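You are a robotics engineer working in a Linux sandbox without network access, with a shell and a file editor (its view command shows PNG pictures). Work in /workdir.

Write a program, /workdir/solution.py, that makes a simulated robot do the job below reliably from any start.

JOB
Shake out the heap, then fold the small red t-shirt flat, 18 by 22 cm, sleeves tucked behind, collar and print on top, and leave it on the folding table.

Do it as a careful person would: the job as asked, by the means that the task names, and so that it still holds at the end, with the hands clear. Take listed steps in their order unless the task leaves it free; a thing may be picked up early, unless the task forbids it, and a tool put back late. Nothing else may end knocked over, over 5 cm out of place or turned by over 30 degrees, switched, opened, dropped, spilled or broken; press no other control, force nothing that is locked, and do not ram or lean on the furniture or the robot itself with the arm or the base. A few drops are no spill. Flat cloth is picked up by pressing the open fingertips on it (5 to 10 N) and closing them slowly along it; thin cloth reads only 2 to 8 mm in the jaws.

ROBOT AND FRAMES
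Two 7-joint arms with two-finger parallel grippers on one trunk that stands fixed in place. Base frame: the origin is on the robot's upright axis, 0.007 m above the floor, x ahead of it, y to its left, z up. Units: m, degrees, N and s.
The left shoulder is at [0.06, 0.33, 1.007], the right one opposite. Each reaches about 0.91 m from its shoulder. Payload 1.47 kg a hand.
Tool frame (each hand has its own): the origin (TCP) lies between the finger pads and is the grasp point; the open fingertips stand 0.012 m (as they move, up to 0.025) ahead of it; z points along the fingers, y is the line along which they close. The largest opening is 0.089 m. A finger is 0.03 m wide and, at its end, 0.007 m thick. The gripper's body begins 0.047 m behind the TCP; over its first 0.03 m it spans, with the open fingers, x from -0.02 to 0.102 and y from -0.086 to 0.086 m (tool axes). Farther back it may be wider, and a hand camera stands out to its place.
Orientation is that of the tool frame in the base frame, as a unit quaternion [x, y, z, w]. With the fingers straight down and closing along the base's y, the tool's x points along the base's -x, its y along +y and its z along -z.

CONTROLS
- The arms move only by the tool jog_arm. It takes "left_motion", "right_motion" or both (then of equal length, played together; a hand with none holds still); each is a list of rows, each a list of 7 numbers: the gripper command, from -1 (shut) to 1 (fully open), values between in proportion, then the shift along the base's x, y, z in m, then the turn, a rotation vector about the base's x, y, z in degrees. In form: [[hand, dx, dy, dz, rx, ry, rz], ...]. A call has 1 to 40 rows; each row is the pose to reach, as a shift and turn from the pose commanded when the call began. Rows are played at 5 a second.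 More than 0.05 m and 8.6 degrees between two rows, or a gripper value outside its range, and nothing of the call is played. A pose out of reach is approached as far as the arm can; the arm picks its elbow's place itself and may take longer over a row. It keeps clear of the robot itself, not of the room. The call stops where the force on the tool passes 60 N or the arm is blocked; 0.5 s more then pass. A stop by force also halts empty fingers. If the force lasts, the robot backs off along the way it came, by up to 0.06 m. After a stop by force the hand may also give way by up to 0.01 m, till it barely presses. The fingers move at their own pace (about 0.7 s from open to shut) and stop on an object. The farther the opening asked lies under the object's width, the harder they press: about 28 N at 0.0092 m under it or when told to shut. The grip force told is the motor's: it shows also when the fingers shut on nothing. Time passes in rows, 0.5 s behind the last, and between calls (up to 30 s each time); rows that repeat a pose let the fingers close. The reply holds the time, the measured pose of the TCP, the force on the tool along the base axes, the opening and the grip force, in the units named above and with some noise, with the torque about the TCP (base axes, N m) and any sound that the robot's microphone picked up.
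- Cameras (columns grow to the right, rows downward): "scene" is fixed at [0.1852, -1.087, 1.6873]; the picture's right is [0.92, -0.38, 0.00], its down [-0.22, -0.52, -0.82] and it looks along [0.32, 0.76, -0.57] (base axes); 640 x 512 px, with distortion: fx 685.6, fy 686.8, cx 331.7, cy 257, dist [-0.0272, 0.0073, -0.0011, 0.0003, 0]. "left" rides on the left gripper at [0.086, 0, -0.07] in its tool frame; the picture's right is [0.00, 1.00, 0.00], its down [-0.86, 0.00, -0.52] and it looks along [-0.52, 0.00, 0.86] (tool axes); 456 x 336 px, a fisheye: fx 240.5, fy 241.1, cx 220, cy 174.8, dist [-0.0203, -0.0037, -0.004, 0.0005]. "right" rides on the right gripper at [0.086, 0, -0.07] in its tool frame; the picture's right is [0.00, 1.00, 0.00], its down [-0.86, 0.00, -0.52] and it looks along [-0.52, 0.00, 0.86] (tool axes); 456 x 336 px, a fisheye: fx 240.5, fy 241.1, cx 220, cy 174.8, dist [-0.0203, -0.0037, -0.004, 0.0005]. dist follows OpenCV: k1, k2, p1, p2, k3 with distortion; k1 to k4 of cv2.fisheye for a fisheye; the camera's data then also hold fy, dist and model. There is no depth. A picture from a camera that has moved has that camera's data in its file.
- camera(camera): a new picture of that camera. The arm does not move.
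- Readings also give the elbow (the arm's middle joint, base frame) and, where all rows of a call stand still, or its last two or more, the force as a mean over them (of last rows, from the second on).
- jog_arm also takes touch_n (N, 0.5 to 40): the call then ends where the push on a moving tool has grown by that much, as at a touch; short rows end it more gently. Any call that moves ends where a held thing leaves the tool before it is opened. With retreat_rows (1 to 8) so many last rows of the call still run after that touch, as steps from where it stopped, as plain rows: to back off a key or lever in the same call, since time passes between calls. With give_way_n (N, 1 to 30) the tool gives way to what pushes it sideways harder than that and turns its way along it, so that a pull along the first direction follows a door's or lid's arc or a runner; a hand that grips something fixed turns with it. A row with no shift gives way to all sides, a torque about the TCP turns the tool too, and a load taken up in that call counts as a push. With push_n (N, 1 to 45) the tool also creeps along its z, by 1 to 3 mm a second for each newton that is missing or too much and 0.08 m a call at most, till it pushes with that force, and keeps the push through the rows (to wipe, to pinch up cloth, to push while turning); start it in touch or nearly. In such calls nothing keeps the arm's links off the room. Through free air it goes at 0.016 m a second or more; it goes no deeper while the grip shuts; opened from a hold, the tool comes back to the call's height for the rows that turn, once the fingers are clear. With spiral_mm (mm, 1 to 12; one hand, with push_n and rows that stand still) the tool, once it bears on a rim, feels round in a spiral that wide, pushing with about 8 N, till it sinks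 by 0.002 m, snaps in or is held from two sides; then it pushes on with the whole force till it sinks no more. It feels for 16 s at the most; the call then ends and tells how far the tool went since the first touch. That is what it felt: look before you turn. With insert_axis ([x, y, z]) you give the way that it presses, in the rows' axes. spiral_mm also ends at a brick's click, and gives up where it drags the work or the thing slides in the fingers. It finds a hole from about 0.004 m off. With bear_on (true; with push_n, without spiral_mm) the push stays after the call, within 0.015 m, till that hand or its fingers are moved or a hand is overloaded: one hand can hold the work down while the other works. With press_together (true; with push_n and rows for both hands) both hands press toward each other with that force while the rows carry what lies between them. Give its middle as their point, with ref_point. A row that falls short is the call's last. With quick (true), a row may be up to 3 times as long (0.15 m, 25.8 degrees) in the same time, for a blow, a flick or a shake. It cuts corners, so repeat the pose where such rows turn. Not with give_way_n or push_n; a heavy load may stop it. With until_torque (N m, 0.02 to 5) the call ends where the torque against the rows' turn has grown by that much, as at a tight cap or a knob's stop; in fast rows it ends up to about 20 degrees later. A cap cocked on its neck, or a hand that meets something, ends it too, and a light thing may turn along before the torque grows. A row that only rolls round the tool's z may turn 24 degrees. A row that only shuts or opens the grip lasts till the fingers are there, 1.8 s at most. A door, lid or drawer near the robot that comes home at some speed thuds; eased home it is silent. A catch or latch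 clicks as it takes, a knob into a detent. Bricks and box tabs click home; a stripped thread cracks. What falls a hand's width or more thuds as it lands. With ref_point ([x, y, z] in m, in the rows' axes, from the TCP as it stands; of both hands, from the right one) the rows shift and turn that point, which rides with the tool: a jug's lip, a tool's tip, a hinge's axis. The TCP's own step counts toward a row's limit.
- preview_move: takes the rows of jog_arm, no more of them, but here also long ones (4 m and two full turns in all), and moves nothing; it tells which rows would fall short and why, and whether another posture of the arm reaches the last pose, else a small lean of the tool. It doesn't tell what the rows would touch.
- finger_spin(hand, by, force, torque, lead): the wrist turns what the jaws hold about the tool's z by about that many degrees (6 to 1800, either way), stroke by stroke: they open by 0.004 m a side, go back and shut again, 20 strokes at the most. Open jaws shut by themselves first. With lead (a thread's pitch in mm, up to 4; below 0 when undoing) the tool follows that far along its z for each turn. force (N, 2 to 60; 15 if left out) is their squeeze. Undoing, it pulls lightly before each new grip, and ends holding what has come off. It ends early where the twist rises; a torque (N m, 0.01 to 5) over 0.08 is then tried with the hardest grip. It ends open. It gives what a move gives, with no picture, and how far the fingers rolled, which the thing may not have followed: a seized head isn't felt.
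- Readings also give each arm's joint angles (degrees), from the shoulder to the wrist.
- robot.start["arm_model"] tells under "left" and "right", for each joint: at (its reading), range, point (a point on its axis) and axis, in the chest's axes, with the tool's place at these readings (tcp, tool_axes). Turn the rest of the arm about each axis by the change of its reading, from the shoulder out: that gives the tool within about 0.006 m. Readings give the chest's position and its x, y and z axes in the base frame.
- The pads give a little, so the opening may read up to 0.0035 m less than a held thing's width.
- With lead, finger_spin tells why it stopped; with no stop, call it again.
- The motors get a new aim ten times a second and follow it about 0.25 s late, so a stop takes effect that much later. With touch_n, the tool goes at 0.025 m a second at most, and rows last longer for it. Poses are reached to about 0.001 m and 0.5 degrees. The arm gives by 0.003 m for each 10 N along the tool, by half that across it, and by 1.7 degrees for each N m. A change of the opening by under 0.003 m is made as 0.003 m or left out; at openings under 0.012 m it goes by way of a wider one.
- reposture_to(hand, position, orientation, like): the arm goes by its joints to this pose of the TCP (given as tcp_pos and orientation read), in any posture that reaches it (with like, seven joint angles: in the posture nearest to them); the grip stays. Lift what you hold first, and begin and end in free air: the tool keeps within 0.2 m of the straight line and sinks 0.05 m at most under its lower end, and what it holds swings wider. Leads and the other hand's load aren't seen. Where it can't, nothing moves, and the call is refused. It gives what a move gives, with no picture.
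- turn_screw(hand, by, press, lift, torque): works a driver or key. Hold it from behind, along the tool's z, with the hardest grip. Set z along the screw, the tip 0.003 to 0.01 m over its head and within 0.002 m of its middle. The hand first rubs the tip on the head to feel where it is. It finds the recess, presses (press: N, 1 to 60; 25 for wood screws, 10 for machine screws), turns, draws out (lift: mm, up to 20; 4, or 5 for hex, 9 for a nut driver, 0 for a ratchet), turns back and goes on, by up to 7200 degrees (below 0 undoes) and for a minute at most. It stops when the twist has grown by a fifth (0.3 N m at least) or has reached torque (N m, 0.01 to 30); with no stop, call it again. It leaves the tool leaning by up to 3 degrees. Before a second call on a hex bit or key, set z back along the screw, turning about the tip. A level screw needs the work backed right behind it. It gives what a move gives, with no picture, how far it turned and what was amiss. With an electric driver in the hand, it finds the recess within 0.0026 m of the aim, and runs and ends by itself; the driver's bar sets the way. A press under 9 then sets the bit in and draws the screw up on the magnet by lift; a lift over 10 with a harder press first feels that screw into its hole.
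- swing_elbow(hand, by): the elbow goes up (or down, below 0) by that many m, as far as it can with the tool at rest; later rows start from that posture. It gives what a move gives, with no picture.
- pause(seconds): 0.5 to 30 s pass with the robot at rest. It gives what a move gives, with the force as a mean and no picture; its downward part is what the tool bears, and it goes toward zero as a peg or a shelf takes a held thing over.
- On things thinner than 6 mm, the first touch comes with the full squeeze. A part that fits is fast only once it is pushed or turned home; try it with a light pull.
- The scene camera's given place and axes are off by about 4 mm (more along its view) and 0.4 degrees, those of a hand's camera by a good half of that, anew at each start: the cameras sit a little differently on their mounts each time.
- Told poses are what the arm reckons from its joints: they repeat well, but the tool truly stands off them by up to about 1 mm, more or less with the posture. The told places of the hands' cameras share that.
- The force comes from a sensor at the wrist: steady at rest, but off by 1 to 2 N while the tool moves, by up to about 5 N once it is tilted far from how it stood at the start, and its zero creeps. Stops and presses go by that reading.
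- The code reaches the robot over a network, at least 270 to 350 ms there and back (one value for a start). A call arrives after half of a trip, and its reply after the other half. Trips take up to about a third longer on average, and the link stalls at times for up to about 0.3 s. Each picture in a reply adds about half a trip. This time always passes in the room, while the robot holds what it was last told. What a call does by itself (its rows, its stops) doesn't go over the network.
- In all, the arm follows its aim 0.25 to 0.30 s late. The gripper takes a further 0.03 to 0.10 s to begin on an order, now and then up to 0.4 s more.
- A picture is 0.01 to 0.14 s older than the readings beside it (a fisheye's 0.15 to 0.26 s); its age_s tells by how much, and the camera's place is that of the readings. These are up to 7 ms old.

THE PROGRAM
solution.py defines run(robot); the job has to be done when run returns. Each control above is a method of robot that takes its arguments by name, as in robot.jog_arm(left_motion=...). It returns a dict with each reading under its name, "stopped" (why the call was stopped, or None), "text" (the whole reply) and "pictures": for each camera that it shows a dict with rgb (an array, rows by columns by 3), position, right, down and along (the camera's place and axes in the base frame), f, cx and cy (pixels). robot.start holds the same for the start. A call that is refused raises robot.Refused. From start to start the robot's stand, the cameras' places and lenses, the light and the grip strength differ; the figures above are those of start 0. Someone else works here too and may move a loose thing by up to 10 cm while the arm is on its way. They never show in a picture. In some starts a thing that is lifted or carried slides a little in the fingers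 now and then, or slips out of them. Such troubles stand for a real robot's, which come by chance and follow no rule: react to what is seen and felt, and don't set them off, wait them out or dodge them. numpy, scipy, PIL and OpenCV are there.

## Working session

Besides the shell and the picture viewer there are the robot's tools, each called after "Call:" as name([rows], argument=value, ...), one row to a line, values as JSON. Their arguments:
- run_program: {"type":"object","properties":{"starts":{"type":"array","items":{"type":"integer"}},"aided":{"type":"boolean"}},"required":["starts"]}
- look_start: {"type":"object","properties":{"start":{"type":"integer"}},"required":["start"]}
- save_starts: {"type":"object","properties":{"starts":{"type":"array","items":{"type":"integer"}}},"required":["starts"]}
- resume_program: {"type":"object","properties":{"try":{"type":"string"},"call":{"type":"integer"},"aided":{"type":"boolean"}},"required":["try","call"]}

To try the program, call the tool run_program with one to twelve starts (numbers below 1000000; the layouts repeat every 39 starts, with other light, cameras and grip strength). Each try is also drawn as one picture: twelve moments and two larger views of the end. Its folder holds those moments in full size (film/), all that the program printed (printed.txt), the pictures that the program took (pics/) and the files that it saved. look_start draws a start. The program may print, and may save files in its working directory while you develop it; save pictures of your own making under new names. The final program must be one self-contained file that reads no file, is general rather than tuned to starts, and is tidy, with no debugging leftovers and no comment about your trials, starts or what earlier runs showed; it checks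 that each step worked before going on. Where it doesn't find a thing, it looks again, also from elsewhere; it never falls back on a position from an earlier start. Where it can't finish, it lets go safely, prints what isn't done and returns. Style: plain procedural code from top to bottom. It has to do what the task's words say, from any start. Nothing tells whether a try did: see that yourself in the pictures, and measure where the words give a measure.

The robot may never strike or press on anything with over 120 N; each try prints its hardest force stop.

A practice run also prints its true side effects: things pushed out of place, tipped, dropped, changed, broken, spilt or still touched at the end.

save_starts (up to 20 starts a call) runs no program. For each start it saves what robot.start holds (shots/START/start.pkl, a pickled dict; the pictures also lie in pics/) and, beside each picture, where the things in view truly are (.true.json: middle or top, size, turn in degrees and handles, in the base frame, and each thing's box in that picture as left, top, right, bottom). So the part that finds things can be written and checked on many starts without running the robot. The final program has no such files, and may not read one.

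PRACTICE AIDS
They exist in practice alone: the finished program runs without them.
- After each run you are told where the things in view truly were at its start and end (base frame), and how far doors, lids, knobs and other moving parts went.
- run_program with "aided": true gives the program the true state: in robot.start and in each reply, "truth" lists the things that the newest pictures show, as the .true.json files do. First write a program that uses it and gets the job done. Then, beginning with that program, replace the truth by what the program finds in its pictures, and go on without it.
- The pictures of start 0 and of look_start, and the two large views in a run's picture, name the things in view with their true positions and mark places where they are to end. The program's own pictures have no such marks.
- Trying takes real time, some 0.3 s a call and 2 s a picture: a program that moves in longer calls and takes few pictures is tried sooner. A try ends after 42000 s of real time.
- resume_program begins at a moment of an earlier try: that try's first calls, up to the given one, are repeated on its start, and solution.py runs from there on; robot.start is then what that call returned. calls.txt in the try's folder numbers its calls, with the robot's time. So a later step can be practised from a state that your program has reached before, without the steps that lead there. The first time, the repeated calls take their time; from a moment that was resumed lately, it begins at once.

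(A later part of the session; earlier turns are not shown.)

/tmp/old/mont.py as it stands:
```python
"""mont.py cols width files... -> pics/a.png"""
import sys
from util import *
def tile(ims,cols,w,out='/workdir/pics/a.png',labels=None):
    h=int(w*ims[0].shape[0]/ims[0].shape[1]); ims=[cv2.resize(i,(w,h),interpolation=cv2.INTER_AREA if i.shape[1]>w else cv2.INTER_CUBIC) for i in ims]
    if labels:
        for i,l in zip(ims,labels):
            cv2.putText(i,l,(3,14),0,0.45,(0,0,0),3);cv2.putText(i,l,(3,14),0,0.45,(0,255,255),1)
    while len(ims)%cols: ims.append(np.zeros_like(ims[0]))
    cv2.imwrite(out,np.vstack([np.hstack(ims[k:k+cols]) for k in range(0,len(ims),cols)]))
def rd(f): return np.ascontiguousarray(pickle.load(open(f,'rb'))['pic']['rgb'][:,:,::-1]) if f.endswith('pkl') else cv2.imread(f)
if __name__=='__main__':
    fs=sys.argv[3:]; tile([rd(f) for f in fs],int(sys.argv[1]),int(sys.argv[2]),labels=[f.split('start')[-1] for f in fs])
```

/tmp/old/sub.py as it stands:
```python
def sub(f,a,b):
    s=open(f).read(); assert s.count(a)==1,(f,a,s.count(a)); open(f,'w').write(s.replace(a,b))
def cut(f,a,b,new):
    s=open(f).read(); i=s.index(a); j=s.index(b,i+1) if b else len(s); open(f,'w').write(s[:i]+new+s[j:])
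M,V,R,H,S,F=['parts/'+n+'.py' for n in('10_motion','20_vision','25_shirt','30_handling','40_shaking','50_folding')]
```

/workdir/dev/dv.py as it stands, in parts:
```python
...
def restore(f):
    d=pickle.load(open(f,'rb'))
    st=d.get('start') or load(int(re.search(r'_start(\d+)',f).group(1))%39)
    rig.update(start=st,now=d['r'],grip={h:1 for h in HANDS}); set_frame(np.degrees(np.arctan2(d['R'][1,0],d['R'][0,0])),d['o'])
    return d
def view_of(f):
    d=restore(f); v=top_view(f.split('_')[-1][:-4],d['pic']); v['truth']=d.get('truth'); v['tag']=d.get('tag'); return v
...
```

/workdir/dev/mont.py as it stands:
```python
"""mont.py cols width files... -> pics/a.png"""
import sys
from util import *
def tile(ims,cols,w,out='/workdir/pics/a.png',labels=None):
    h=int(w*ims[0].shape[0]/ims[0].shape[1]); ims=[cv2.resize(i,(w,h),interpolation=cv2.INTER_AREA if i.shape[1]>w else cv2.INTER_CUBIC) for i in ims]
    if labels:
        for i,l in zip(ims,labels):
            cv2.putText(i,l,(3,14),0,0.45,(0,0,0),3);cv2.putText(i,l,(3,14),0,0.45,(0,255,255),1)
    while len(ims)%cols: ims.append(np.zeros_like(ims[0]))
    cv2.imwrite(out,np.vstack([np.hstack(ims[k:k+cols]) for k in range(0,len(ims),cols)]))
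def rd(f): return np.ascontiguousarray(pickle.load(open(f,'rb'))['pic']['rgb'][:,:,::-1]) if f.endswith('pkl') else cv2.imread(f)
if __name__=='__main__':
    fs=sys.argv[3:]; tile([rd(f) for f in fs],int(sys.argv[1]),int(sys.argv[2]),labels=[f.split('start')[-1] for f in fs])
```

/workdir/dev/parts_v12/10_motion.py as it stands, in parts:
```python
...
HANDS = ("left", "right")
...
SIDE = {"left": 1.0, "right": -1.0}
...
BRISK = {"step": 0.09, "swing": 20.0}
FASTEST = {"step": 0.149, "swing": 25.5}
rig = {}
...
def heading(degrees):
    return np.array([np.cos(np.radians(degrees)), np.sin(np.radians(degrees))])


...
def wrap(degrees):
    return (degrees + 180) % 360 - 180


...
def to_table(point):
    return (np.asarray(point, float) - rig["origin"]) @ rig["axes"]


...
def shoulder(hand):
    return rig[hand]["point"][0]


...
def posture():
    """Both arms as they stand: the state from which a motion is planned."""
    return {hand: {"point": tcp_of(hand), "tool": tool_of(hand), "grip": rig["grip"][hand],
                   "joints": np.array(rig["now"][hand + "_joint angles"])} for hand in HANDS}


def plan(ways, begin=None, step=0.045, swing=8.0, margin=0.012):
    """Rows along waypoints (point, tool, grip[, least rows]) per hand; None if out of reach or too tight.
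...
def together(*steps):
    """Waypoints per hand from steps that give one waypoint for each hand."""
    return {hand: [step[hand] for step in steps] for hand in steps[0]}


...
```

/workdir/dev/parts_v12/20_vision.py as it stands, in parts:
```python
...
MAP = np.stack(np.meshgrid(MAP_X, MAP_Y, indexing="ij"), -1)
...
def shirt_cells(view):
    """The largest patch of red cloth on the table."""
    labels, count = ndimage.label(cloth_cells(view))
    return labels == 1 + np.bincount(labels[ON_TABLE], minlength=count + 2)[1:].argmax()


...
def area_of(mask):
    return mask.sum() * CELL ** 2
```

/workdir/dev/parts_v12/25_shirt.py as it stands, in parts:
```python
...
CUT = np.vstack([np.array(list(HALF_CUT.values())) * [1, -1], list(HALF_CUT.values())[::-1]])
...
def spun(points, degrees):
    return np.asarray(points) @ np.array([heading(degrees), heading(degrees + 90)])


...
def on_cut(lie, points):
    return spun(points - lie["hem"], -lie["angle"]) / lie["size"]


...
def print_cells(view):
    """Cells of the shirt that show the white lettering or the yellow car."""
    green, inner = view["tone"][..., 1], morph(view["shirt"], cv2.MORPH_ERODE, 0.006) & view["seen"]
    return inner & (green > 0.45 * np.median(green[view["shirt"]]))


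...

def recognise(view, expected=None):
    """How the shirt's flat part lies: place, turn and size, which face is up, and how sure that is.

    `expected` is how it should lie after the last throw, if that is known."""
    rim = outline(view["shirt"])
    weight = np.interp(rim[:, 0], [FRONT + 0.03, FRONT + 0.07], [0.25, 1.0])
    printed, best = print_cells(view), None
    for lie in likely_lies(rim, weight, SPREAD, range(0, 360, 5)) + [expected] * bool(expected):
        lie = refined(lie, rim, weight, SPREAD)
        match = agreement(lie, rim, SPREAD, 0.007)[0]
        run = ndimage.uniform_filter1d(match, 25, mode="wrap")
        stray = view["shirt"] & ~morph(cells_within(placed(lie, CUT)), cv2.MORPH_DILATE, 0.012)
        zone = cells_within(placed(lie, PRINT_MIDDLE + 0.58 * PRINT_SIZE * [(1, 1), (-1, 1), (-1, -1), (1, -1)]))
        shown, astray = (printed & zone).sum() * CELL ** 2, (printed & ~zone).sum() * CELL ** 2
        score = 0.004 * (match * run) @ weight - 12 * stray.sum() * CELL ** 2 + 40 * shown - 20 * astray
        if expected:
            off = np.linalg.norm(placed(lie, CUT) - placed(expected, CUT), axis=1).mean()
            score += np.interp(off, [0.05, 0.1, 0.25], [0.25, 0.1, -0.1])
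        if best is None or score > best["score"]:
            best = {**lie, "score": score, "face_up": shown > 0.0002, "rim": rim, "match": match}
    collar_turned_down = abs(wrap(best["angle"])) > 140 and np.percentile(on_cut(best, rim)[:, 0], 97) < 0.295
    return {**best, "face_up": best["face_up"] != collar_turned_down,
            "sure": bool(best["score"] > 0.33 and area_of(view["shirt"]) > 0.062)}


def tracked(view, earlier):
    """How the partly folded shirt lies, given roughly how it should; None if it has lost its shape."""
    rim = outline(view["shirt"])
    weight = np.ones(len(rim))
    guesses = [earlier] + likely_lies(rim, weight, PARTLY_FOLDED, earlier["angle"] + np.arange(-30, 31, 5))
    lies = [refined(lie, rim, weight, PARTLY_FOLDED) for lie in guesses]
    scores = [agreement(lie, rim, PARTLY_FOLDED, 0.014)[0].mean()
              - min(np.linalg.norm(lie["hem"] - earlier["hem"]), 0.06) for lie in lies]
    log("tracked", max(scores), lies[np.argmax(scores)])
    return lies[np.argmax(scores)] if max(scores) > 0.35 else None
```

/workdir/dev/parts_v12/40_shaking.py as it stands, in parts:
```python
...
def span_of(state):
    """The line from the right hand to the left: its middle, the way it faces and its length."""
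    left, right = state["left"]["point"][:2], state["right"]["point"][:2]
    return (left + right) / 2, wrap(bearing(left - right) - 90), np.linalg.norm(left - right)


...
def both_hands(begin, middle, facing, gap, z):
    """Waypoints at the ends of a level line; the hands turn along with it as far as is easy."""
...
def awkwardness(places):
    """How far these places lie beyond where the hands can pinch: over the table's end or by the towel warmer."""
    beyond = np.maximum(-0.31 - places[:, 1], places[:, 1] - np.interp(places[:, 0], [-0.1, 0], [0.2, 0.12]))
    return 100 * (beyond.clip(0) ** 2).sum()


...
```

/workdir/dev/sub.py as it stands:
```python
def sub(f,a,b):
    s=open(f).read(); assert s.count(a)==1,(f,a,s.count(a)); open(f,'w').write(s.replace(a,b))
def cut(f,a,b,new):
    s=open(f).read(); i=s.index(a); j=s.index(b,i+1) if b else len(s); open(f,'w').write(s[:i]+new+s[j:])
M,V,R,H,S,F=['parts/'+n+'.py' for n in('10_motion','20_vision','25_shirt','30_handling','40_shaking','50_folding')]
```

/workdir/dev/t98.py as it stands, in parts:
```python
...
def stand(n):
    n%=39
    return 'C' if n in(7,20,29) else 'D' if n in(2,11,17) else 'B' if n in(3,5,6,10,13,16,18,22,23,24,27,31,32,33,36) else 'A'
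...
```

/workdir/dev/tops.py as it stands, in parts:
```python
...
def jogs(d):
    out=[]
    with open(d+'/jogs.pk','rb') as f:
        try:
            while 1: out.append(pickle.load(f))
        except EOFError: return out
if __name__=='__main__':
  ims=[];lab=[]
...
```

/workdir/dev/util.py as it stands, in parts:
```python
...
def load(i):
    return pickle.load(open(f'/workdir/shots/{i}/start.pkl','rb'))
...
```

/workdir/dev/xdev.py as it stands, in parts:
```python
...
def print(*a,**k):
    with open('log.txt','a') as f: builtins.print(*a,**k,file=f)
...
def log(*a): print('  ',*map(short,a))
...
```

View /workdir/pics/a.png

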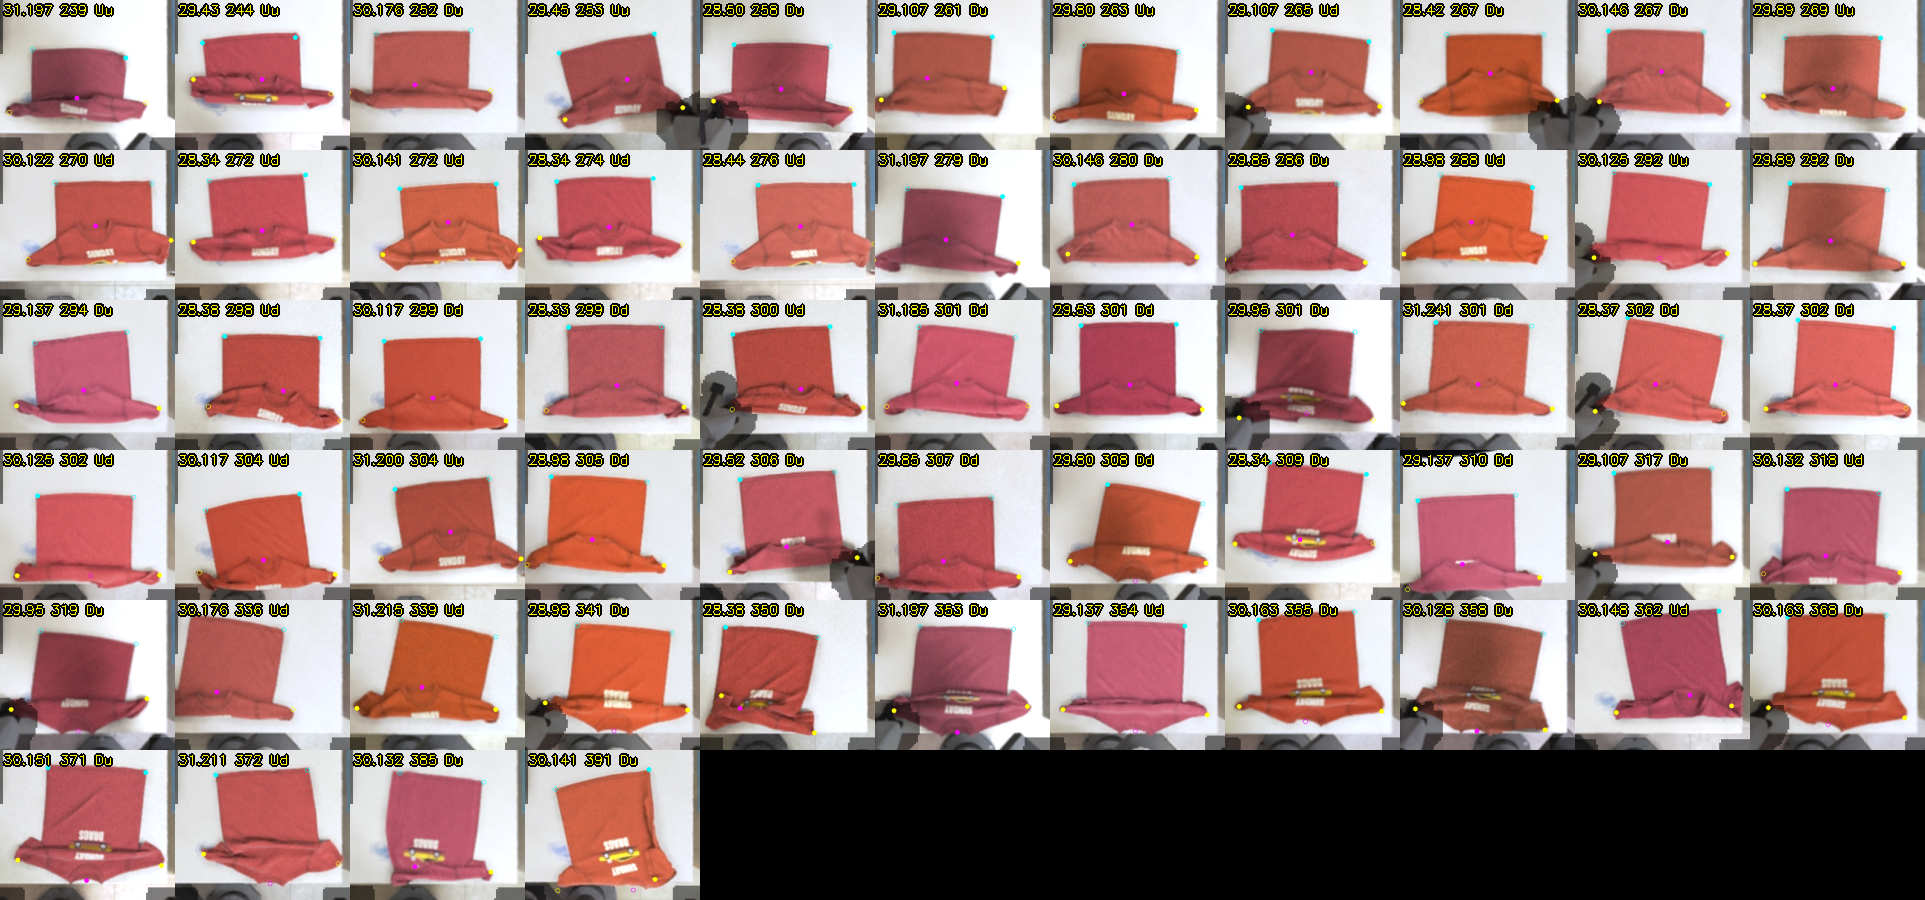

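```bash
cd /workdir/dev; cat > t104.py <<'E'
from dv import *
o=[]
for ext,f,dn,told in pickle.load(open('hemback.pk','rb')):
    v=view_of(f); v['shirt']=shirt_cells(v); lie=recognise(v); P=on_cut(lie,MAP[print_cells(v)]); rim=on_cut(lie,lie['rim'])
    P=P[(abs(P[:,1])<0.1)]; front=np.median(rim[(abs(rim[:,1])<0.06)&(rim[:,0]>0.12),0])
    o.append(('UD'[int(dn)],round(1000*(front-np.percentile(P[:,0],5))) if len(P)>5 else -1,len(P),round(1000*front)))
print(sorted(o))
E
python3 t104.py; cat parts/20_vision.py
```

```text
[('D', -1, 0, 224), ('D', -1, 0, 226), ('D', -1, 0, 244), ('D', -1, 0, 256), ('D', -1, 0, 267), ('D', -1, 0, 278), ('D', -1, 0, 283), ('D', -1, 0, 284), ('D', -1, 0, 290), ('D', -1, 0, 292), ('D', -1, 0, 310), ('D', -1, 0, 340), ('D', -1, 0, 349), ('D', -1, 0, 370), ('D', 20, 249, 216), ('D', 34, 579, 270), ('D', 36, 621, 286), ('D', 37, 505, 247), ('D', 39, 544, 258), ('D', 40, 515, 262), ('D', 40, 601, 270), ('D', 41, 492, 229), ('D', 42, 584, 267), ('D', 42, 606, 253), ('U', -1, 0, 248), ('U', -1, 0, 251), ('U', -1, 0, 255), ('U', -1, 0, 261), ('U', -1, 0, 263), ('U', -1, 0, 265), ('U', -1, 0, 269), ('U', -1, 0, 276), ('U', -1, 0, 280), ('U', -1, 0, 284), ('U', -1, 0, 285), ('U', -1, 0, 295), ('U', -1, 0, 296), ('U', -1, 0, 296), ('U', -1, 0, 298), ('U', -1, 0, 299), ('U', -1, 0, 300), ('U', -1, 0, 302), ('U', -1, 0, 306), ('U', 94, 285, 303), ('U', 94, 477, 290), ('U', 99, 129, 309), ('U', 99, 1411, 309), ('U', 101, 449, 314), ('U', 102, 442, 312), ('U', 103, 545, 296), ('U', 114, 454, 320), ('U', 119, 543, 353), ('U', 120, 724, 350), ('U', 127, 1145, 338), ('U', 131, 1311, 353), ('U', 134, 1299, 348), ('U', 150, 1927, 366), ('U', 152, 1408, 365), ('U', 155, 1224, 367)]


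# ---------------------------------------------------------------- pictures

CELL = 0.002
MAP_X, MAP_Y = np.arange(-0.30, 0.42, CELL), np.arange(-0.48, 0.64, CELL)
MAP = np.stack(np.meshgrid(MAP_X, MAP_Y, indexing="ij"), -1)
ON_TABLE = (MAP[..., 0] > FRONT) & (MAP[..., 0] < BACK) & (MAP[..., 1] > RIGHT)
UNDER_WARMER = (MAP[..., 0] > 0.06) & (MAP[..., 1] > 0.195)
OPEN_GRIPPER = np.array([
    [[-0.019, 0.040, -0.06], [0.019, 0.060, 0.016]], [[-0.019, -0.060, -0.06], [0.019, -0.040, 0.016]],
    [[-0.021, 0.045, -0.09], [0.021, 0.092, -0.022]], [[-0.021, -0.092, -0.09], [0.021, -0.045, -0.022]],
    [[-0.04, -0.07, -0.2], [0.04, 0.07, -0.062]],
])


def project(picture, points):
    """Pixels of base-frame points, and which of them the picture covers."""
    rays = np.asarray(points, float) - picture["position"]
    x, y, z = rays @ picture["right"], rays @ picture["down"], rays @ picture["along"]
    k = picture.get("dist", np.zeros(5))
    if picture.get("model") == "fisheye":
        radius = np.hypot(x, y) + 1e-12
        angle = np.arctan2(radius, z)
        gain = angle * np.polyval([k[3], k[2], k[1], k[0], 1], angle ** 2) / radius
        u, v, covered = x * gain, y * gain, angle < 1.02
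    else:
        x, y = x / np.maximum(z, 0.01), y / np.maximum(z, 0.01)
        square = x * x + y * y
        gain = np.polyval([k[4], k[1], k[0], 1], np.minimum(square, 2))
        u = x * gain + 2 * k[2] * x * y + k[3] * (square + 2 * x * x)
        v = y * gain + k[2] * (square + 2 * y * y) + 2 * k[3] * x * y
        covered = (z > 0.01) & (square < 2)
    u, v = picture["cx"] + picture["f"] * u, picture["cy"] + picture.get("fy", picture["f"]) * v
    rows, columns = picture["rgb"].shape[:2]
    return u, v, covered & (u > 1) & (u < columns - 2) & (v > 1) & (v < rows - 2)


def sample(picture, points):
    u, v, covered = project(picture, points)
    return cv2.remap(picture["rgb"], u.astype(np.float32), v.astype(np.float32), cv2.INTER_LINEAR), covered


def behind_boxes(eye, points, boxes):
    rays = points - eye + 1e-9
    hidden = np.zeros(points.shape[:-1], bool)
    for low, high in boxes:
        one, two = (low - eye) / rays, (high - eye) / rays
        enter, leave = np.minimum(one, two).max(-1), np.maximum(one, two).min(-1)
        hidden |= (enter < leave) & (enter < 1) & (leave > 0)
    return hidden


def hidden_cells(camera, eye):
    """Cells of the map that furniture or the robot hide from a camera."""
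    coarse = MAP[1::3, 1::3]
    points = np.dstack([coarse, np.full(coarse.shape[:2], 0.004)])
    hidden = behind_boxes(eye, points, FURNITURE[[1, 3]])
    rays, state = unit(points - eye), posture()
    for hand, arm in state.items():
        tcp, tool = arm["point"], arm["tool"]
        hidden |= behind_boxes((eye - tcp) @ tool, (points - tcp) @ tool, OPEN_GRIPPER)
        for ball in arm_balls(hand, arm["joints"])[:12 if hand == camera else None]:
            offset = ball[:3] - eye
            along = rays @ offset
            hidden |= (along > 0) & (offset @ offset - along ** 2 < (ball[3] + 0.015) ** 2)
    return cv2.resize(hidden.astype(np.float32), MAP.shape[1::-1]) > 0


def top_view(camera, picture):
    """A picture redrawn on the table's plane, with the table's colour made neutral."""
    points = np.dstack([MAP, np.full(MAP.shape[:2], 0.004)])
    rgb, seen = sample(picture, points @ rig["axes"].T + rig["origin"])
    eye = to_table(picture["position"])
    seen &= ~hidden_cells(camera, eye)
    tone = np.log(cv2.GaussianBlur(rgb.astype(np.float32), (0, 0), 0.6) + 6)
    red = tone[..., 0] - tone[..., 1]
    if (seen & ON_TABLE).sum() > 500:
        bare = seen & ON_TABLE & (red < np.percentile(red[seen & ON_TABLE], 8) + 0.15)
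        tone -= np.median(tone[bare], axis=0)
    return {"picture": picture, "tone": tone, "seen": seen}


def disc(radius):
    size = 2 * int(round(radius / CELL)) + 1
    return cv2.getStructuringElement(cv2.MORPH_ELLIPSE, (size, size))


def morph(mask, operation, radius):
    return cv2.morphologyEx(mask.astype(np.uint8), operation, disc(radius)) > 0


def cloth_cells(view):
    """Red cloth in a top view, with the print on it filled in."""
    tone, seen = view["tone"], view["seen"]
    red, yellow = tone[..., 0] - tone[..., 1], tone[..., 1] - tone[..., 2]
    strong = seen & ON_TABLE & (red > 0.45)
    if strong.sum() < 100:
        return np.zeros_like(seen)
    cloth = seen & (red > 0.42 * np.median(red[strong])) & (ON_TABLE | (red > yellow + 0.2))
    cloth |= seen & (yellow > 0.6) & (MAP[..., 0] > FRONT + 0.012) & morph(cloth, cv2.MORPH_DILATE, 0.02)
    return ndimage.binary_fill_holes(morph(morph(cloth, cv2.MORPH_CLOSE, 0.004), cv2.MORPH_OPEN, 0.004))


def shirt_cells(view):
    """The largest patch of red cloth on the table."""
    labels, count = ndimage.label(cloth_cells(view))
    return labels == 1 + np.bincount(labels[ON_TABLE], minlength=count + 2)[1:].argmax()


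def outline(mask):
    """The mask's rim in table coordinates, anticlockwise, a point every 4 mm."""
    rim = max(cv2.findContours(mask.astype(np.uint8), cv2.RETR_EXTERNAL, cv2.CHAIN_APPROX_NONE)[0], key=len)[:, 0]
    rim = ndimage.gaussian_filter1d(MAP[rim[:, 1], rim[:, 0]], 1.0, axis=0, mode="wrap")
    return evenly(rim, 0.004)


def evenly(polygon, step):
    closed = np.vstack([polygon, polygon[:1]])
    length = np.concatenate([[0], np.cumsum(np.linalg.norm(np.diff(closed, axis=0), axis=1))])
    stations = np.arange(0, length[-1], step)
    return np.column_stack([np.interp(stations, length, values) for values in closed.T])


def corners_of(mask):
    """Convex corners of a mask: (point, inward direction, turn in degrees)."""
    rim = outline(mask)
    behind, ahead = unit(rim - np.roll(rim, 7, 0)), unit(np.roll(rim, -7, 0) - rim)
    bend = wrap(bearing(ahead.T) - bearing(behind.T))
    peaks = np.flatnonzero((bend == ndimage.maximum_filter1d(bend, 13, mode="wrap")) & (bend > 25))
    return [(rim[i], unit(ahead[i] - behind[i]), bend[i]) for i in peaks]


def cell_of(points):
    index = np.round((np.asarray(points) - MAP[0, 0]) / CELL).astype(int)
    return np.clip(index[..., 0], 0, len(MAP_X) - 1), np.clip(index[..., 1], 0, len(MAP_Y) - 1)


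def local_shift(earlier, view, point):
    """How far the cloth round a point lies off its place in an earlier view, and the share that still differs."""
    mask, now = earlier["shirt"], cloth_cells(view)
    distance = np.linalg.norm(MAP - point, axis=-1)
    near = view["seen"] & earlier["seen"] & (distance < 0.06)
    if near.sum() < 500:
        return np.zeros(2), 0.0
    weight = np.exp(-(distance[near] / 0.035) ** 2)
    shifts = np.array(list(itertools.product(np.arange(-0.024, 0.025, CELL), repeat=2)))
    wrong = (mask[cell_of(MAP[near] - shifts[:, None])] != now[near]) @ weight / weight.sum()
    best = np.argmin(wrong + np.linalg.norm(shifts, axis=1))
    return shifts[best], wrong[best]


def tip_shift(view, point):
    """The way from a point to the corner of cloth that was dragged off it, and 1 if there is none, else 0."""
    labels, inside = ndimage.label(cloth_cells(view))[0], morph(view["seen"], cv2.MORPH_ERODE, 0.012)
    tips = [(1000 * np.linalg.norm(corner - point) - bend, corner + 0.011 * inward - point)
            for label in np.flatnonzero(np.bincount(labels[ON_TABLE]) > 150)[1:]
            for corner, inward, bend in corners_of(labels == label)
            if inside[cell_of(corner)] and np.linalg.norm(corner - point) < 0.08]
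    return (min(tips, key=lambda tip: tip[0])[1], 0) if tips else (np.zeros(2), 1)


def area_of(mask):
    return mask.sum() * CELL ** 2
```

```bash
cd /workdir/dev; cat > t104.py <<'E'
from dv import *
o=[]
for ext,f,dn,told in pickle.load(open('hemback.pk','rb')):
    v=view_of(f); v['shirt']=shirt_cells(v); lie=recognise(v); P=on_cut(lie,MAP[v['shirt']])
    end=np.mean([P[abs(P[:,1]-y)<0.01,0].max() for y in(-0.07,0.07)])
    C=on_cut(lie,MAP); g=v['tone'][...,1]
    pale=(g>0.55*np.median(g[v['shirt']]))&(abs(C[...,1])<0.045)&v['seen']; back=end-C[pale][:,0]
    o.append(('UD'[int(dn)],int(((back>0.075)&(back<0.16)).sum()),int(((back>0.006)&(back<0.06)).sum()),round(1000*end)))
print(*[' '.join(map(str,x)) for x in sorted(o)],sep=' | ')
E
python3 t104.py
```

```text
D 0 0 360 | D 0 2 341 | D 0 26 354 | D 0 47 318 | D 0 102 296 | D 0 115 289 | D 0 190 297 | D 0 249 260 | D 0 277 305 | D 0 334 228 | D 0 336 315 | D 0 383 249 | D 0 425 279 | D 0 456 252 | D 0 465 235 | D 0 511 270 | D 0 517 277 | D 0 523 272 | D 0 542 252 | D 0 554 266 | D 0 565 270 | D 0 605 258 | D 0 618 265 | D 0 652 287 | U 0 0 248 | U 0 0 252 | U 0 0 256 | U 0 0 260 | U 0 0 263 | U 0 0 264 | U 0 0 270 | U 0 0 278 | U 0 0 280 | U 0 0 284 | U 0 0 286 | U 0 0 297 | U 0 0 298 | U 0 0 298 | U 0 0 298 | U 0 0 299 | U 0 0 300 | U 0 0 301 | U 0 0 306 | U 152 0 309 | U 250 379 296 | U 293 784 305 | U 349 0 304 | U 477 36 358 | U 478 6 317 | U 482 0 312 | U 498 82 330 | U 542 0 300 | U 550 0 350 | U 845 227 352 | U 1009 94 359 | U 1033 0 370 | U 1057 239 369 | U 1110 0 337 | U 1113 323 372
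```

```bash
cd /workdir/dev; python3 - <<'E'
from sub import *
sub(R,'''def recognise(view, expected=None):''','''def face_up_under_collar(view, lie):
    """Whether a shirt with its hem at the back lies face up. Its collar's end may have fallen back over it.

    That end then shows the lettering right at the fold if the rest lies face down, and else it covers the print."""
    points, green = on_cut(lie, MAP), view["tone"][..., 1]
    end = np.mean([points[view["shirt"] & (abs(points[..., 1] - y) < 0.01), 0].max(initial=0) for y in (-0.07, 0.07)])
    pale = view["seen"] & (abs(points[..., 1]) < 0.045) & (green > 0.55 * np.median(green[view["shirt"]]))
    at_fold, further_in = np.histogram(end - points[pale, 0], [0.006, 0.075, 0.16])[0]
    return further_in > 40 or at_fold < 20 and end < 0.32


def recognise(view, expected=None):''')
cut(R,'''    collar_turned_down =''','''

def tracked''','''    if abs(wrap(best["angle"])) > 150:
        best["face_up"] = face_up_under_collar(view, best)
    return {**best, "sure": bool(best["score"] > 0.33 and area_of(view["shirt"]) > 0.062)}
''')
E
cat > t105.py <<'E'
"""every throw by two hands: claimed grips against the truth, and the outcome"""
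from tops import *
from brief import name
from t98b import stand
R=[]
for d in sorted(sum([glob.glob(f'../runs/{p}_start*') for p in sys.argv[1:]],[])):
    n=int(d.split('start')[-1]); L=open(d+'/log.txt').read().split('\n'); J=jogs(d)
    for i,l in enumerate(L):
        m=re.match(r'\s*laid ([\d.]+) (\w+) (\w+) \[([\d.]+)',l); o=[x.split() for x in L[i:] if x.startswith('==')]
        if not m or not o: continue
        j=max(j for j in range(i) if L[j].strip().startswith('pair')); g=re.search(r'(\[\[.*\]\])',L[j]); g=g and np.array(eval(g[1]))
        P=np.array([eval(x) for x in re.findall(r'\[[^\[\]]*\]',L[j])[:2]]); b=[x.split() for x in L[:j] if x.startswith('==')][-1]
        f0,f1=[glob.glob(f'{d}/{x[1]}_*')[0] for x in(b,o[0])]; x1=restore(f1); t=x1['r']['t']; T1=x1['truth']; T0=pickle.load(open(f0,'rb'))['truth']
        a=[a for a,k,b_ in J if b_['t']<t and a['left_gripper_width']<0.015 and a['right_gripper_width']<0.015][-1]
        H=np.array([to_table(a[h+'_tcp_pos'])[:2] for h in HANDS])
        def nm(T,p):
            D=np.linalg.norm(np.vstack([T['own_corners'],T['neck']])[:,:2]-p,axis=1); k=D.argmin(); return ['Hr','Hl','Tl','Tr','NN'][k] if D[k]<0.07 else '??'
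        R.append(dict(d=d,n=n,stand=stand(n),f0=f0,f1=f1,g=g,claim=''.join(map(name,g)) if g is not None else '----',true=nm(T1,H[0])+nm(T1,H[1]) if T1 else 'none',gap=float(m[1]),known=m[2]=='True',last=m[3]=='True',travel=float(m[4]),open=T1 and T1['lies_open'],P=P,H=H,T0=T0,T1=T1,w=[a[h+'_gripper_width']*1000 for h in HANDS],held='held' in L[j],t=t,lie=[x for x in L[:j] if x.strip().startswith('lie')][-1].split()))
pickle.dump(R,open('throws.pk','wb'))
from collections import Counter
C={}
for r in R: C.setdefault(r['claim'],[]).append(r['true'])
for k,v in sorted(C.items(),key=lambda kv:-len(kv[1]))[:24]: print(k,len(v),*[f'{a}:{b}' for a,b in Counter(v).most_common(12)])
E
sed -n 3,5p t98.py > t98b.py; python3 t105.py 028 029 030 031
```

```text
---- 198 TrHl:22 TlHr:21 TlTr:19 HrNN:16 HlNN:15 HlTr:15 HrTl:14 TrTl:14 NNHr:7 Tr??:7 ??Hr:5 Hl??:5
HlHr 49 HlHr:41 ??Hr:3 HrHl:3 Hl??:1 ????:1
HlTl 19 HlTl:19
HrHl 15 HrHl:13 HlHr:2
HrTr 12 HrTr:6 ??Tr:3 Hr??:2 HlTl:1
ClHl 12 TlHl:5 ??Hl:2 Tl??:2 TrHr:2 Tr??:1
?rTr 9 HrTr:5 Hr??:2 HlTr:1 HlTl:1
TlHl 9 TlHl:5 Tl??:2 ??Hl:2
?lHr 8 HlHr:8
Hl?r 7 HlHr:7
?l?r 7 HlHr:7
HrCr 7 HrTr:3 HlTl:2 ??Tr:2
?lTr 6 HlTr:3 TlTr:2 Hl??:1
SlTr 6 TlTr:5 TrTl:1
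?rTl 5 HrTl:4 TrTl:1
?lTl 5 HlTl:3 Hl??:1 ??Tl:1
TrTl 4 TrTl:2 Tr??:1 ??Hl:1
HrAr 4 HlHr:3 HrTr:1
TlTr 4 TlTr:3 TlHr:1
Hr?l 3 HrHl:2 ??Hl:1
TrCl 3 TlTr:1 Tr??:1 TrHl:1
SlHl 3 NNHl:2 TlHl:1
?rHl 3 TlHr:2 HrHl:1
HlTr 3 HlTr:3
```

```bash
cd /workdir/dev; cat > t106.py <<'E'
from dv import *
R=[r for r in pickle.load(open('throws.pk','rb')) if r['true'] in('HlHr','HrHl')]
o=[]
for r in sorted(R,key=lambda r:r['gap']):
    off=np.linalg.norm(r['T0']['own_corners'][:2,None,:2]-r['P'],axis=2).min(0)
    o.append(f"{r['stand']}{r['n']:<3d} g{1000*r['gap']:.0f} t{100*r['travel']:2.0f} off{1000*off[0]:3.0f}{1000*off[1]:3.0f}{'*' if r['held'] else ' '} w{r['w'][0]:.0f},{r['w'][1]:.0f} >{r['open']:.2f}")
n=(len(o)+3)//4
for i in range(n): print(' | '.join(o[i::n]))
E
python3 t106.py
```

```text
D89  g202 t 8 off 35 10  w3,3 >0.80 | B52  g273 t10 off 12 12  w2,4 >0.78 | C202 g297 t 8 off 26 26  w3,4 >0.77 | C185 g310 t 8 off 11  4  w3,3 >0.83
C176 g208 t 8 off 14 45* w3,3 >0.57 | B205 g275 t12 off 14 12  w4,3 >0.91 | C241 g297 t 8 off 16 19* w3,4 >0.75 | B198 g310 t10 off 14  6  w4,6 >0.81
C46  g213 t 4 off 29 12  w3,2 >0.48 | B55  g276 t10 off 15 18  w3,3 >0.71 | A34  g298 t24 off 14 14  w4,3 >0.91 | D95  g311 t 4 off 42 12  w3,3 >0.75
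A48  g223 t16 off 88 11  w2,2 >0.74 | C202 g280 t 8 off 15 20* w2,3 >0.73 | B55  g300 t10 off 24 23  w4,3 >0.73 | B127 g311 t12 off 32 21  w2,4 >0.77
B33  g224 t14 off 25 48  w3,3 >0.88 | B36  g284 t12 off 70  7  w4,4 >0.75 | B55  g301 t10 off 24  6  w3,3 >0.74 | B211 g312 t10 off 11 23  w3,2 >0.93
B45  g224 t10 off 11 44  w3,3 >0.80 | B42  g284 t 8 off  6 17  w4,8 >0.87 | B198 g301 t 8 off 13  6  w4,4 >0.88 | C85  g314 t 8 off 13  9* w3,4 >0.83
B45  g226 t 8 off 18 14  w7,4 >0.86 | C202 g285 t 8 off  2  9* w3,3 >0.83 | A35  g302 t24 off  2 12* w4,3 >0.86 | D50  g317 t 8 off 28 10  w3,2 >0.86
D95  g237 t 4 off 38 17  w3,3 >0.67 | B44  g286 t14 off 24 17  w3,4 >0.77 | B198 g302 t10 off 20  5* w2,3 >0.87 | A125 g317 t24 off  8 15  w3,3 >0.90
D50  g238 t 6 off 41 15  w2,3 >0.59 | D128 g286 t 8 off 25 11  w3,3 >0.72 | B198 g302 t 8 off 25 25  w4,4 >0.79 | B198 g317 t 8 off 23 27  w4,3 >0.77
D56  g238 t 6 off 39  5  w2,2 >0.67 | B218 g286 t12 off  9 14  w3,4 >0.83 | C215 g302 t 8 off 21  9  w3,3 >0.91 | C224 g317 t10 off  7 14  w2,2 >0.78
B52  g244 t10 off 11 50  w3,3 >0.79 | B122 g288 t14 off  7 31  w3,4 >0.92 | A125 g304 t24 off 22 17  w3,3 >0.89 | A43  g318 t24 off 11  4  w3,3 >0.90
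A48  g246 t20 off 36 13  w2,3 >0.81 | B127 g288 t10 off 32  7  w3,4 >0.74 | A132 g304 t24 off 15 17  w3,3 >0.79 | A34  g319 t24 off 12 19  w3,4 >0.92
C146 g246 t10 off 34 50  w4,6 >0.57 | B42  g292 t10 off 19 37  w2,2 >0.71 | B218 g304 t12 off 11 14  w3,3 >0.89 | C137 g319 t10 off 11 94  w2,4 >0.59
D50  g248 t10 off 11 15  w5,4 >0.79 | D206 g292 t 8 off 14 10  w3,2 >0.82 | D128 g305 t 6 off  4 35  w2,3 >0.65 | A132 g321 t24 off  8  8  w4,2 >0.85
A48  g249 t18 off 58 12  w3,3 >0.79 | B218 g292 t12 off 12  3  w3,3 >0.72 | A151 g305 t24 off 17 10  w4,3 >0.85 | A117 g322 t24 off 12 12  w3,3 >0.90
B36  g251 t12 off 45 23  w3,4 >0.71 | C202 g293 t10 off 26 23  w3,4 >0.78 | B198 g305 t 8 off 11  6  w3,4 >0.81 | A37  g324 t24 off 13 14  w3,3 >0.92
A53  g259 t24 off  8 27* w2,2 >0.85 | A132 g294 t24 off 15 20  w4,4 >0.92 | B44  g306 t14 off  9  7  w2,2 >0.87 | A151 g325 t24 off  7  9  w2,3 >0.94
B141 g267 t14 off 13 24  w3,5 >0.90 | B200 g294 t14 off 19 13  w3,3 >0.89 | C185 g306 t 8 off 15 10  w3,2 >0.80 | C202 g325 t10 off 12 39* w4,3 >0.63
C98  g268 t 6 off 27  8  w3,3 >0.70 | D197 g295 t 6 off 12 19  w3,3 >0.85 | B44  g307 t14 off  7 20  w2,3 >0.97 | A38  g326 t24 off  7 13  w2,2 >0.85
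C46  g269 t 8 off  7 56  w4,2 >0.58 | A38  g296 t24 off  2  6* w3,3 >0.93 | A43  g307 t24 off 13 11  w4,4 >0.93 | C241 g326 t 8 off 21  9  w3,2 >0.91
B42  g270 t 8 off 10 45  w4,3 >0.85 | B44  g296 t14 off 35 18  w3,4 >0.82 | D95  g307 t 6 off 15 12  w2,3 >0.90 | D50  g332 t 8 off 28 13  w3,2 >0.74
B200 g271 t14 off 12 38  w2,3 >0.88 | B55  g296 t 8 off 37 17  w4,4 >0.81 | B211 g307 t10 off 10 12  w3,3 >0.81 | B205 g332 t12 off 12 11  w2,2 >0.86
D206 g272 t 8 off 25 16  w3,3 >0.93 | B36  g297 t12 off  8 11  w3,2 >0.92 | B122 g309 t14 off  8  9  w2,3 >0.89 | A117 g338 t24 off 12 13  w3,2 >0.91
```

```bash
cd /workdir/dev; cat > t107.py <<'E'
"""which lay directions allow a long travel?"""
from tops import *
def fling(begin,end,angle,facing,travel,depth,backswing):
    gap = span_of(begin)[2] - 0.008; way=heading(angle)
    ahead = np.minimum([0.24] * 6 + [0.23, 0.17, 0.11, 0.06, 0], travel)
    ahead[:3] -= backswing * np.array([1, 1, 0.55])
    heights = 0.04 + np.array([0.39, 0.41, 0.38, 0.32, 0.43, 0.36, 0.22, 0.11, 0.05, 0.01, 0]) * min(1, depth / 0.38)
    steps = [both_hands(begin, end + x*way, facing, gap, z) for x, z in zip(ahead, heights)]
    ready = plan(together(both_hands(begin, end + (travel - 0.4 * backswing)*way, facing, gap, heights[0])), begin, **BRISK)
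    swing = ready and plan(together(*steps), ready[-1], **FASTEST)
    return (ready, swing) if swing and len(swing) == len(steps) else None
def begin_of(r):
    restore(r['f1']); rig['now']=[a for a,k,b in jogs(r['d']) if b['t']<r['t'] and 'touch_n' in k for a in [b]][-1]; rig['grip']={h:-1 for h in HANDS}
    rig["near"], rig["far"] = sorted(HANDS, key=lambda hand: np.linalg.norm(shoulder(hand)[:2] - [0, -0.05])); rig.update(setbacks=0,luck=np.random.default_rng(0))
    return posture()
RR=[r for r in pickle.load(open('throws.pk','rb')) if r['true'] in('HlHr','HrHl') and r['gap']>0.29]
if __name__=='__main__':
  for n in map(int,sys.argv[1:]):
    b=begin_of([r for r in RR if r['n']==n][0]); s=SIDE[rig['far']]; print(n,shoulder('left').round(2),shoulder('right').round(2))
    for back in(0,1):
        for f in ((0,15,30,45,60,75,90) if not back else (70,80,90,100,110,120)):
            facing=s*f; angle=wrap(facing+180*back); res=[]
            for x in(-0.17,-0.13):
              o=[]
              for y in np.arange(-0.32,0.2,0.02):
                end=np.array([x+0.15*abs(np.sin(np.radians(f))),y]); P=end+spun(CUT,angle)
                if awkwardness(P)>0.35: continue
                t=next((t for t in(0.24,0.2,0.16,0.12,0.08) if fling(b,end,angle,facing,t,0.42,0.22)),0)
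                o.append(f"{100*y:.0f}:{100*t:.0f}"+('' if t else rig['why'][0][0]+(rig['why'][1][:2] if len(rig['why'])==3 else '')))
              res.append(' '.join(o))
            print('  ',f'{angle:4.0f}',' | '.join(res))
E
(python3 t107.py 198 200 206 > /tmp/o1 &  python3 t107.py 218 197 215 >/tmp/o2; wait); cat /tmp/o1 /tmp/o2
```

```text
198 [-0.35  0.25  0.16] [-0.87 -0.16  0.16]
      0 -12:12 -10:12 -8:12 | -12:8 -10:8 -8:8
    -15 -4:12 -2:12 0:12 | -4:8 -2:8 0:0lro
    -30 2:12 4:0lro | 2:0lro 4:0lro
    -45 6:0lro | 6:0lro
    -60 6:0lro 8:0lro 10:0lro | 6:0lro 8:0lro 10:0lro
    -75 8:0lro 10:0lro 12:0lro | 8:0lro 10:0lro 12:0lro
    -90 8:24 10:24 12:0a 14:0a 16:0a | 8:0a 10:0rre 12:0rre 14:0rre 16:0rre
    110 -30:24 -28:24 -26:24 -24:24 | -30:24 -28:24 -26:24 -24:24
    100 -32:24 -30:24 -28:24 -26:24 -24:24 | -32:12 -30:0lre -28:0lro -26:0lro
     90 -32:24 -30:24 -28:24 -26:24 | -32:0lro -30:0lro -28:0lro -26:0lro
     80 -32:16 -30:16 -28:16 -26:16 | -32:0lro -30:0lro -28:0lro -26:0lro
     70 -30:12 -28:8 -26:8 | -30:0lre -28:0lre -26:0a
     60 -28:0a -26:0a -24:0a | -28:0a -26:0a -24:0a
200 [-0.4   0.34  0.15] [-0.82 -0.17  0.15]
      0 -12:16 -10:16 -8:16 | -12:12 -10:12 -8:12
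    -15 -4:16 -2:16 0:16 | -4:12 -2:12 0:0lro
    -30 2:16 4:0lro | 2:0lro 4:0lro
    -45 6:0lro | 6:0lro
    -60 6:0lro 8:0lro 10:0lro | 6:0lro 8:0lro 10:0lro
    -75 8:0lro 10:0lro 12:0lro | 8:0lro 10:0lro 12:0lro
    -90 8:24 10:20 12:0a 14:0a 16:0a | 8:0a 10:0a 12:0a 14:0a 16:0a
    110 -30:24 -28:24 -26:24 -24:24 | -30:24 -28:24 -26:24 -24:24
    100 -32:24 -30:24 -28:24 -26:24 -24:24 | -32:24 -30:24 -28:24 -26:24
     90 -32:24 -30:24 -28:24 -26:24 | -32:0lre -30:0lre -28:0lre -26:0lre
     80 -32:0lre -30:0lre -28:20 -26:20 | -32:0lre -30:0lre -28:0lre -26:0lre
     70 -30:0lre -28:0lre -26:0lre | -30:0lre -28:0a -26:0a
     60 -28:0lre -26:0lre -24:0lre | -28:0a -26:0a -24:0lre
206 [-0.88  0.03  0.16] [-0.38 -0.4   0.16]
      0 -12:12 -10:12 -8:12 | -12:8 -10:8 -8:8
     15 -18:12 -16:12 -14:12 | -18:8 -16:8 -14:8
     30 -22:12 -20:12 | -22:8 -20:8
     45 -24:8 -22:8 | -24:0rro
     60 -28:8 -26:8 -24:8 | -28:0rro -26:0rro -24:0rro
     75 -32:0a -30:8 -28:8 -26:12 | -32:0rro -30:0rro -28:0rro -26:0rro
     90 -32:0lre -30:0lre -28:0lre -26:24 | -32:0rro -30:0rro -28:0rro -26:24
   -110 8:24 10:24 12:24 14:24 16:24 18:24 | 8:24 10:24 12:24 14:24 16:24 18:24
   -100 8:24 10:24 12:24 14:24 16:24 18:24 | 8:24 10:24 12:24 14:24 16:24 18:24
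    -90 8:24 10:24 12:24 14:24 16:0rre | 8:0rro 10:20 12:0rre 14:24 16:0rre
    -80 8:20 10:24 12:0rro 14:0rre | 8:0rro 10:0rro 12:0rre 14:0rre
    -70 8:0a 10:0a 12:0a | 8:0a 10:0a 12:0a
    -60 6:0a 8:0a 10:0a | 6:0a 8:0a 10:0a
218 [-0.35  0.29  0.15] [-0.84 -0.16  0.15]
      0 -12:12 -10:12 -8:16 | -12:8 -10:8 -8:12
    -15 -4:16 -2:16 0:12 | -4:12 -2:12 0:0lro
    -30 2:16 4:0lro | 2:0lro 4:0lro
    -45 6:0lro | 6:0lro
    -60 6:0lro 8:0lro 10:0lro | 6:0lro 8:0lro 10:0lro
    -75 8:0lro 10:0lro 12:0lro | 8:0lro 10:0lro 12:0lro
    -90 8:24 10:24 12:0lro 14:0lro 16:0a | 8:0lro 10:0lro 12:0lro 14:0lro 16:0rre
    110 -30:24 -28:24 -26:24 -24:24 | -30:24 -28:24 -26:24 -24:24
    100 -32:24 -30:24 -28:24 -26:24 -24:24 | -32:24 -30:24 -28:24 -26:24
     90 -32:24 -30:24 -28:24 -26:24 | -32:0lre -30:0lre -28:0lre -26:0lre
     80 -32:16 -30:16 -28:16 -26:16 | -32:0lre -30:0lre -28:0lre -26:0lre
     70 -30:0lre -28:0lre -26:0lre | -30:0lre -28:0lre -26:0lre
     60 -28:0a -26:0a -24:0a | -28:0a -26:0a -24:0a
197 [-0.91  0.11  0.16] [-0.41 -0.32  0.16]
      0 -12:8 -10:8 -8:8 | -12:0lre -10:0lre -8:0lre
     15 -18:8 -16:8 -14:8 | -18:0lre -16:0lre -14:0lre
     30 -22:8 -20:8 | -22:0lre -20:0lre
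     45 -24:8 -22:8 | -24:0lre
     60 -28:8 -26:12 -24:12 | -28:0lre -26:0lre -24:0lre
     75 -32:0lre -30:0lre -28:0lre -26:0lre | -32:0lre -30:0lre -28:0lre -26:0lre
     90 -32:0lre -30:0lre -28:0lre -26:0lre | -32:0lre -30:0lre -28:0lre -26:0lre
   -110 8:24 10:24 12:24 14:24 16:0rro 18:0rro | 8:24 10:24 12:24 14:24 16:24 18:0lre
   -100 8:24 10:24 12:24 14:0rro 16:0rro 18:0rro | 8:24 10:24 12:24 14:0rro 16:0rro 18:0rre
    -90 8:24 10:24 12:0rro 14:0rro 16:0rro | 8:0rro 10:0rro 12:0rro 14:0rro 16:0rro
    -80 8:0rro 10:0rro 12:0rro 14:0rro | 8:0rro 10:0rro 12:0rro 14:0rro
    -70 8:0a 10:0a 12:0a | 8:0a 10:0a 12:0a
    -60 6:0a 8:0a 10:0a | 6:0a 8:0a 10:0a
215 [-0.81  0.38  0.15] [-0.35 -0.1   0.15]
      0 -12:8 -10:12 -8:12 | -12:0lre -10:8 -8:8
     15 -18:0a -16:8 -14:12 | -18:0lre -16:0lre -14:0lre
     30 -22:0a -20:0a | -22:0lre -20:0lre
     45 -24:0lre -22:0rre | -24:0lre
     60 -28:0lre -26:0lre -24:0lre | -28:0lre -26:0lre -24:0lre
     75 -32:0lre -30:0lre -28:0lre -26:0lre | -32:0lre -30:0lre -28:0lre -26:0lre
     90 -32:0lre -30:0lre -28:0lre -26:0lre | -32:0lre -30:0lre -28:0lre -26:0lre
   -110 8:12 10:16 12:24 14:24 16:24 18:0rro | 8:0rro 10:8 12:20 14:24 16:24 18:0rro
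   -100 8:12 10:16 12:20 14:0rro 16:0rro 18:0rro | 8:0rro 10:12 12:24 14:0rro 16:0rro 18:0rro
    -90 8:12 10:0rro 12:0rro 14:0rro 16:0rro | 8:0rro 10:0rro 12:0rro 14:0rro 16:0rro
    -80 8:0a 10:0rro 12:0rro 14:0rro | 8:0a 10:0a 12:0a 14:0a
    -70 8:0a 10:0a 12:0a | 8:0a 10:0a 12:0a
    -60 6:0a 8:0a 10:0a | 6:0a 8:0a 10:0a
```

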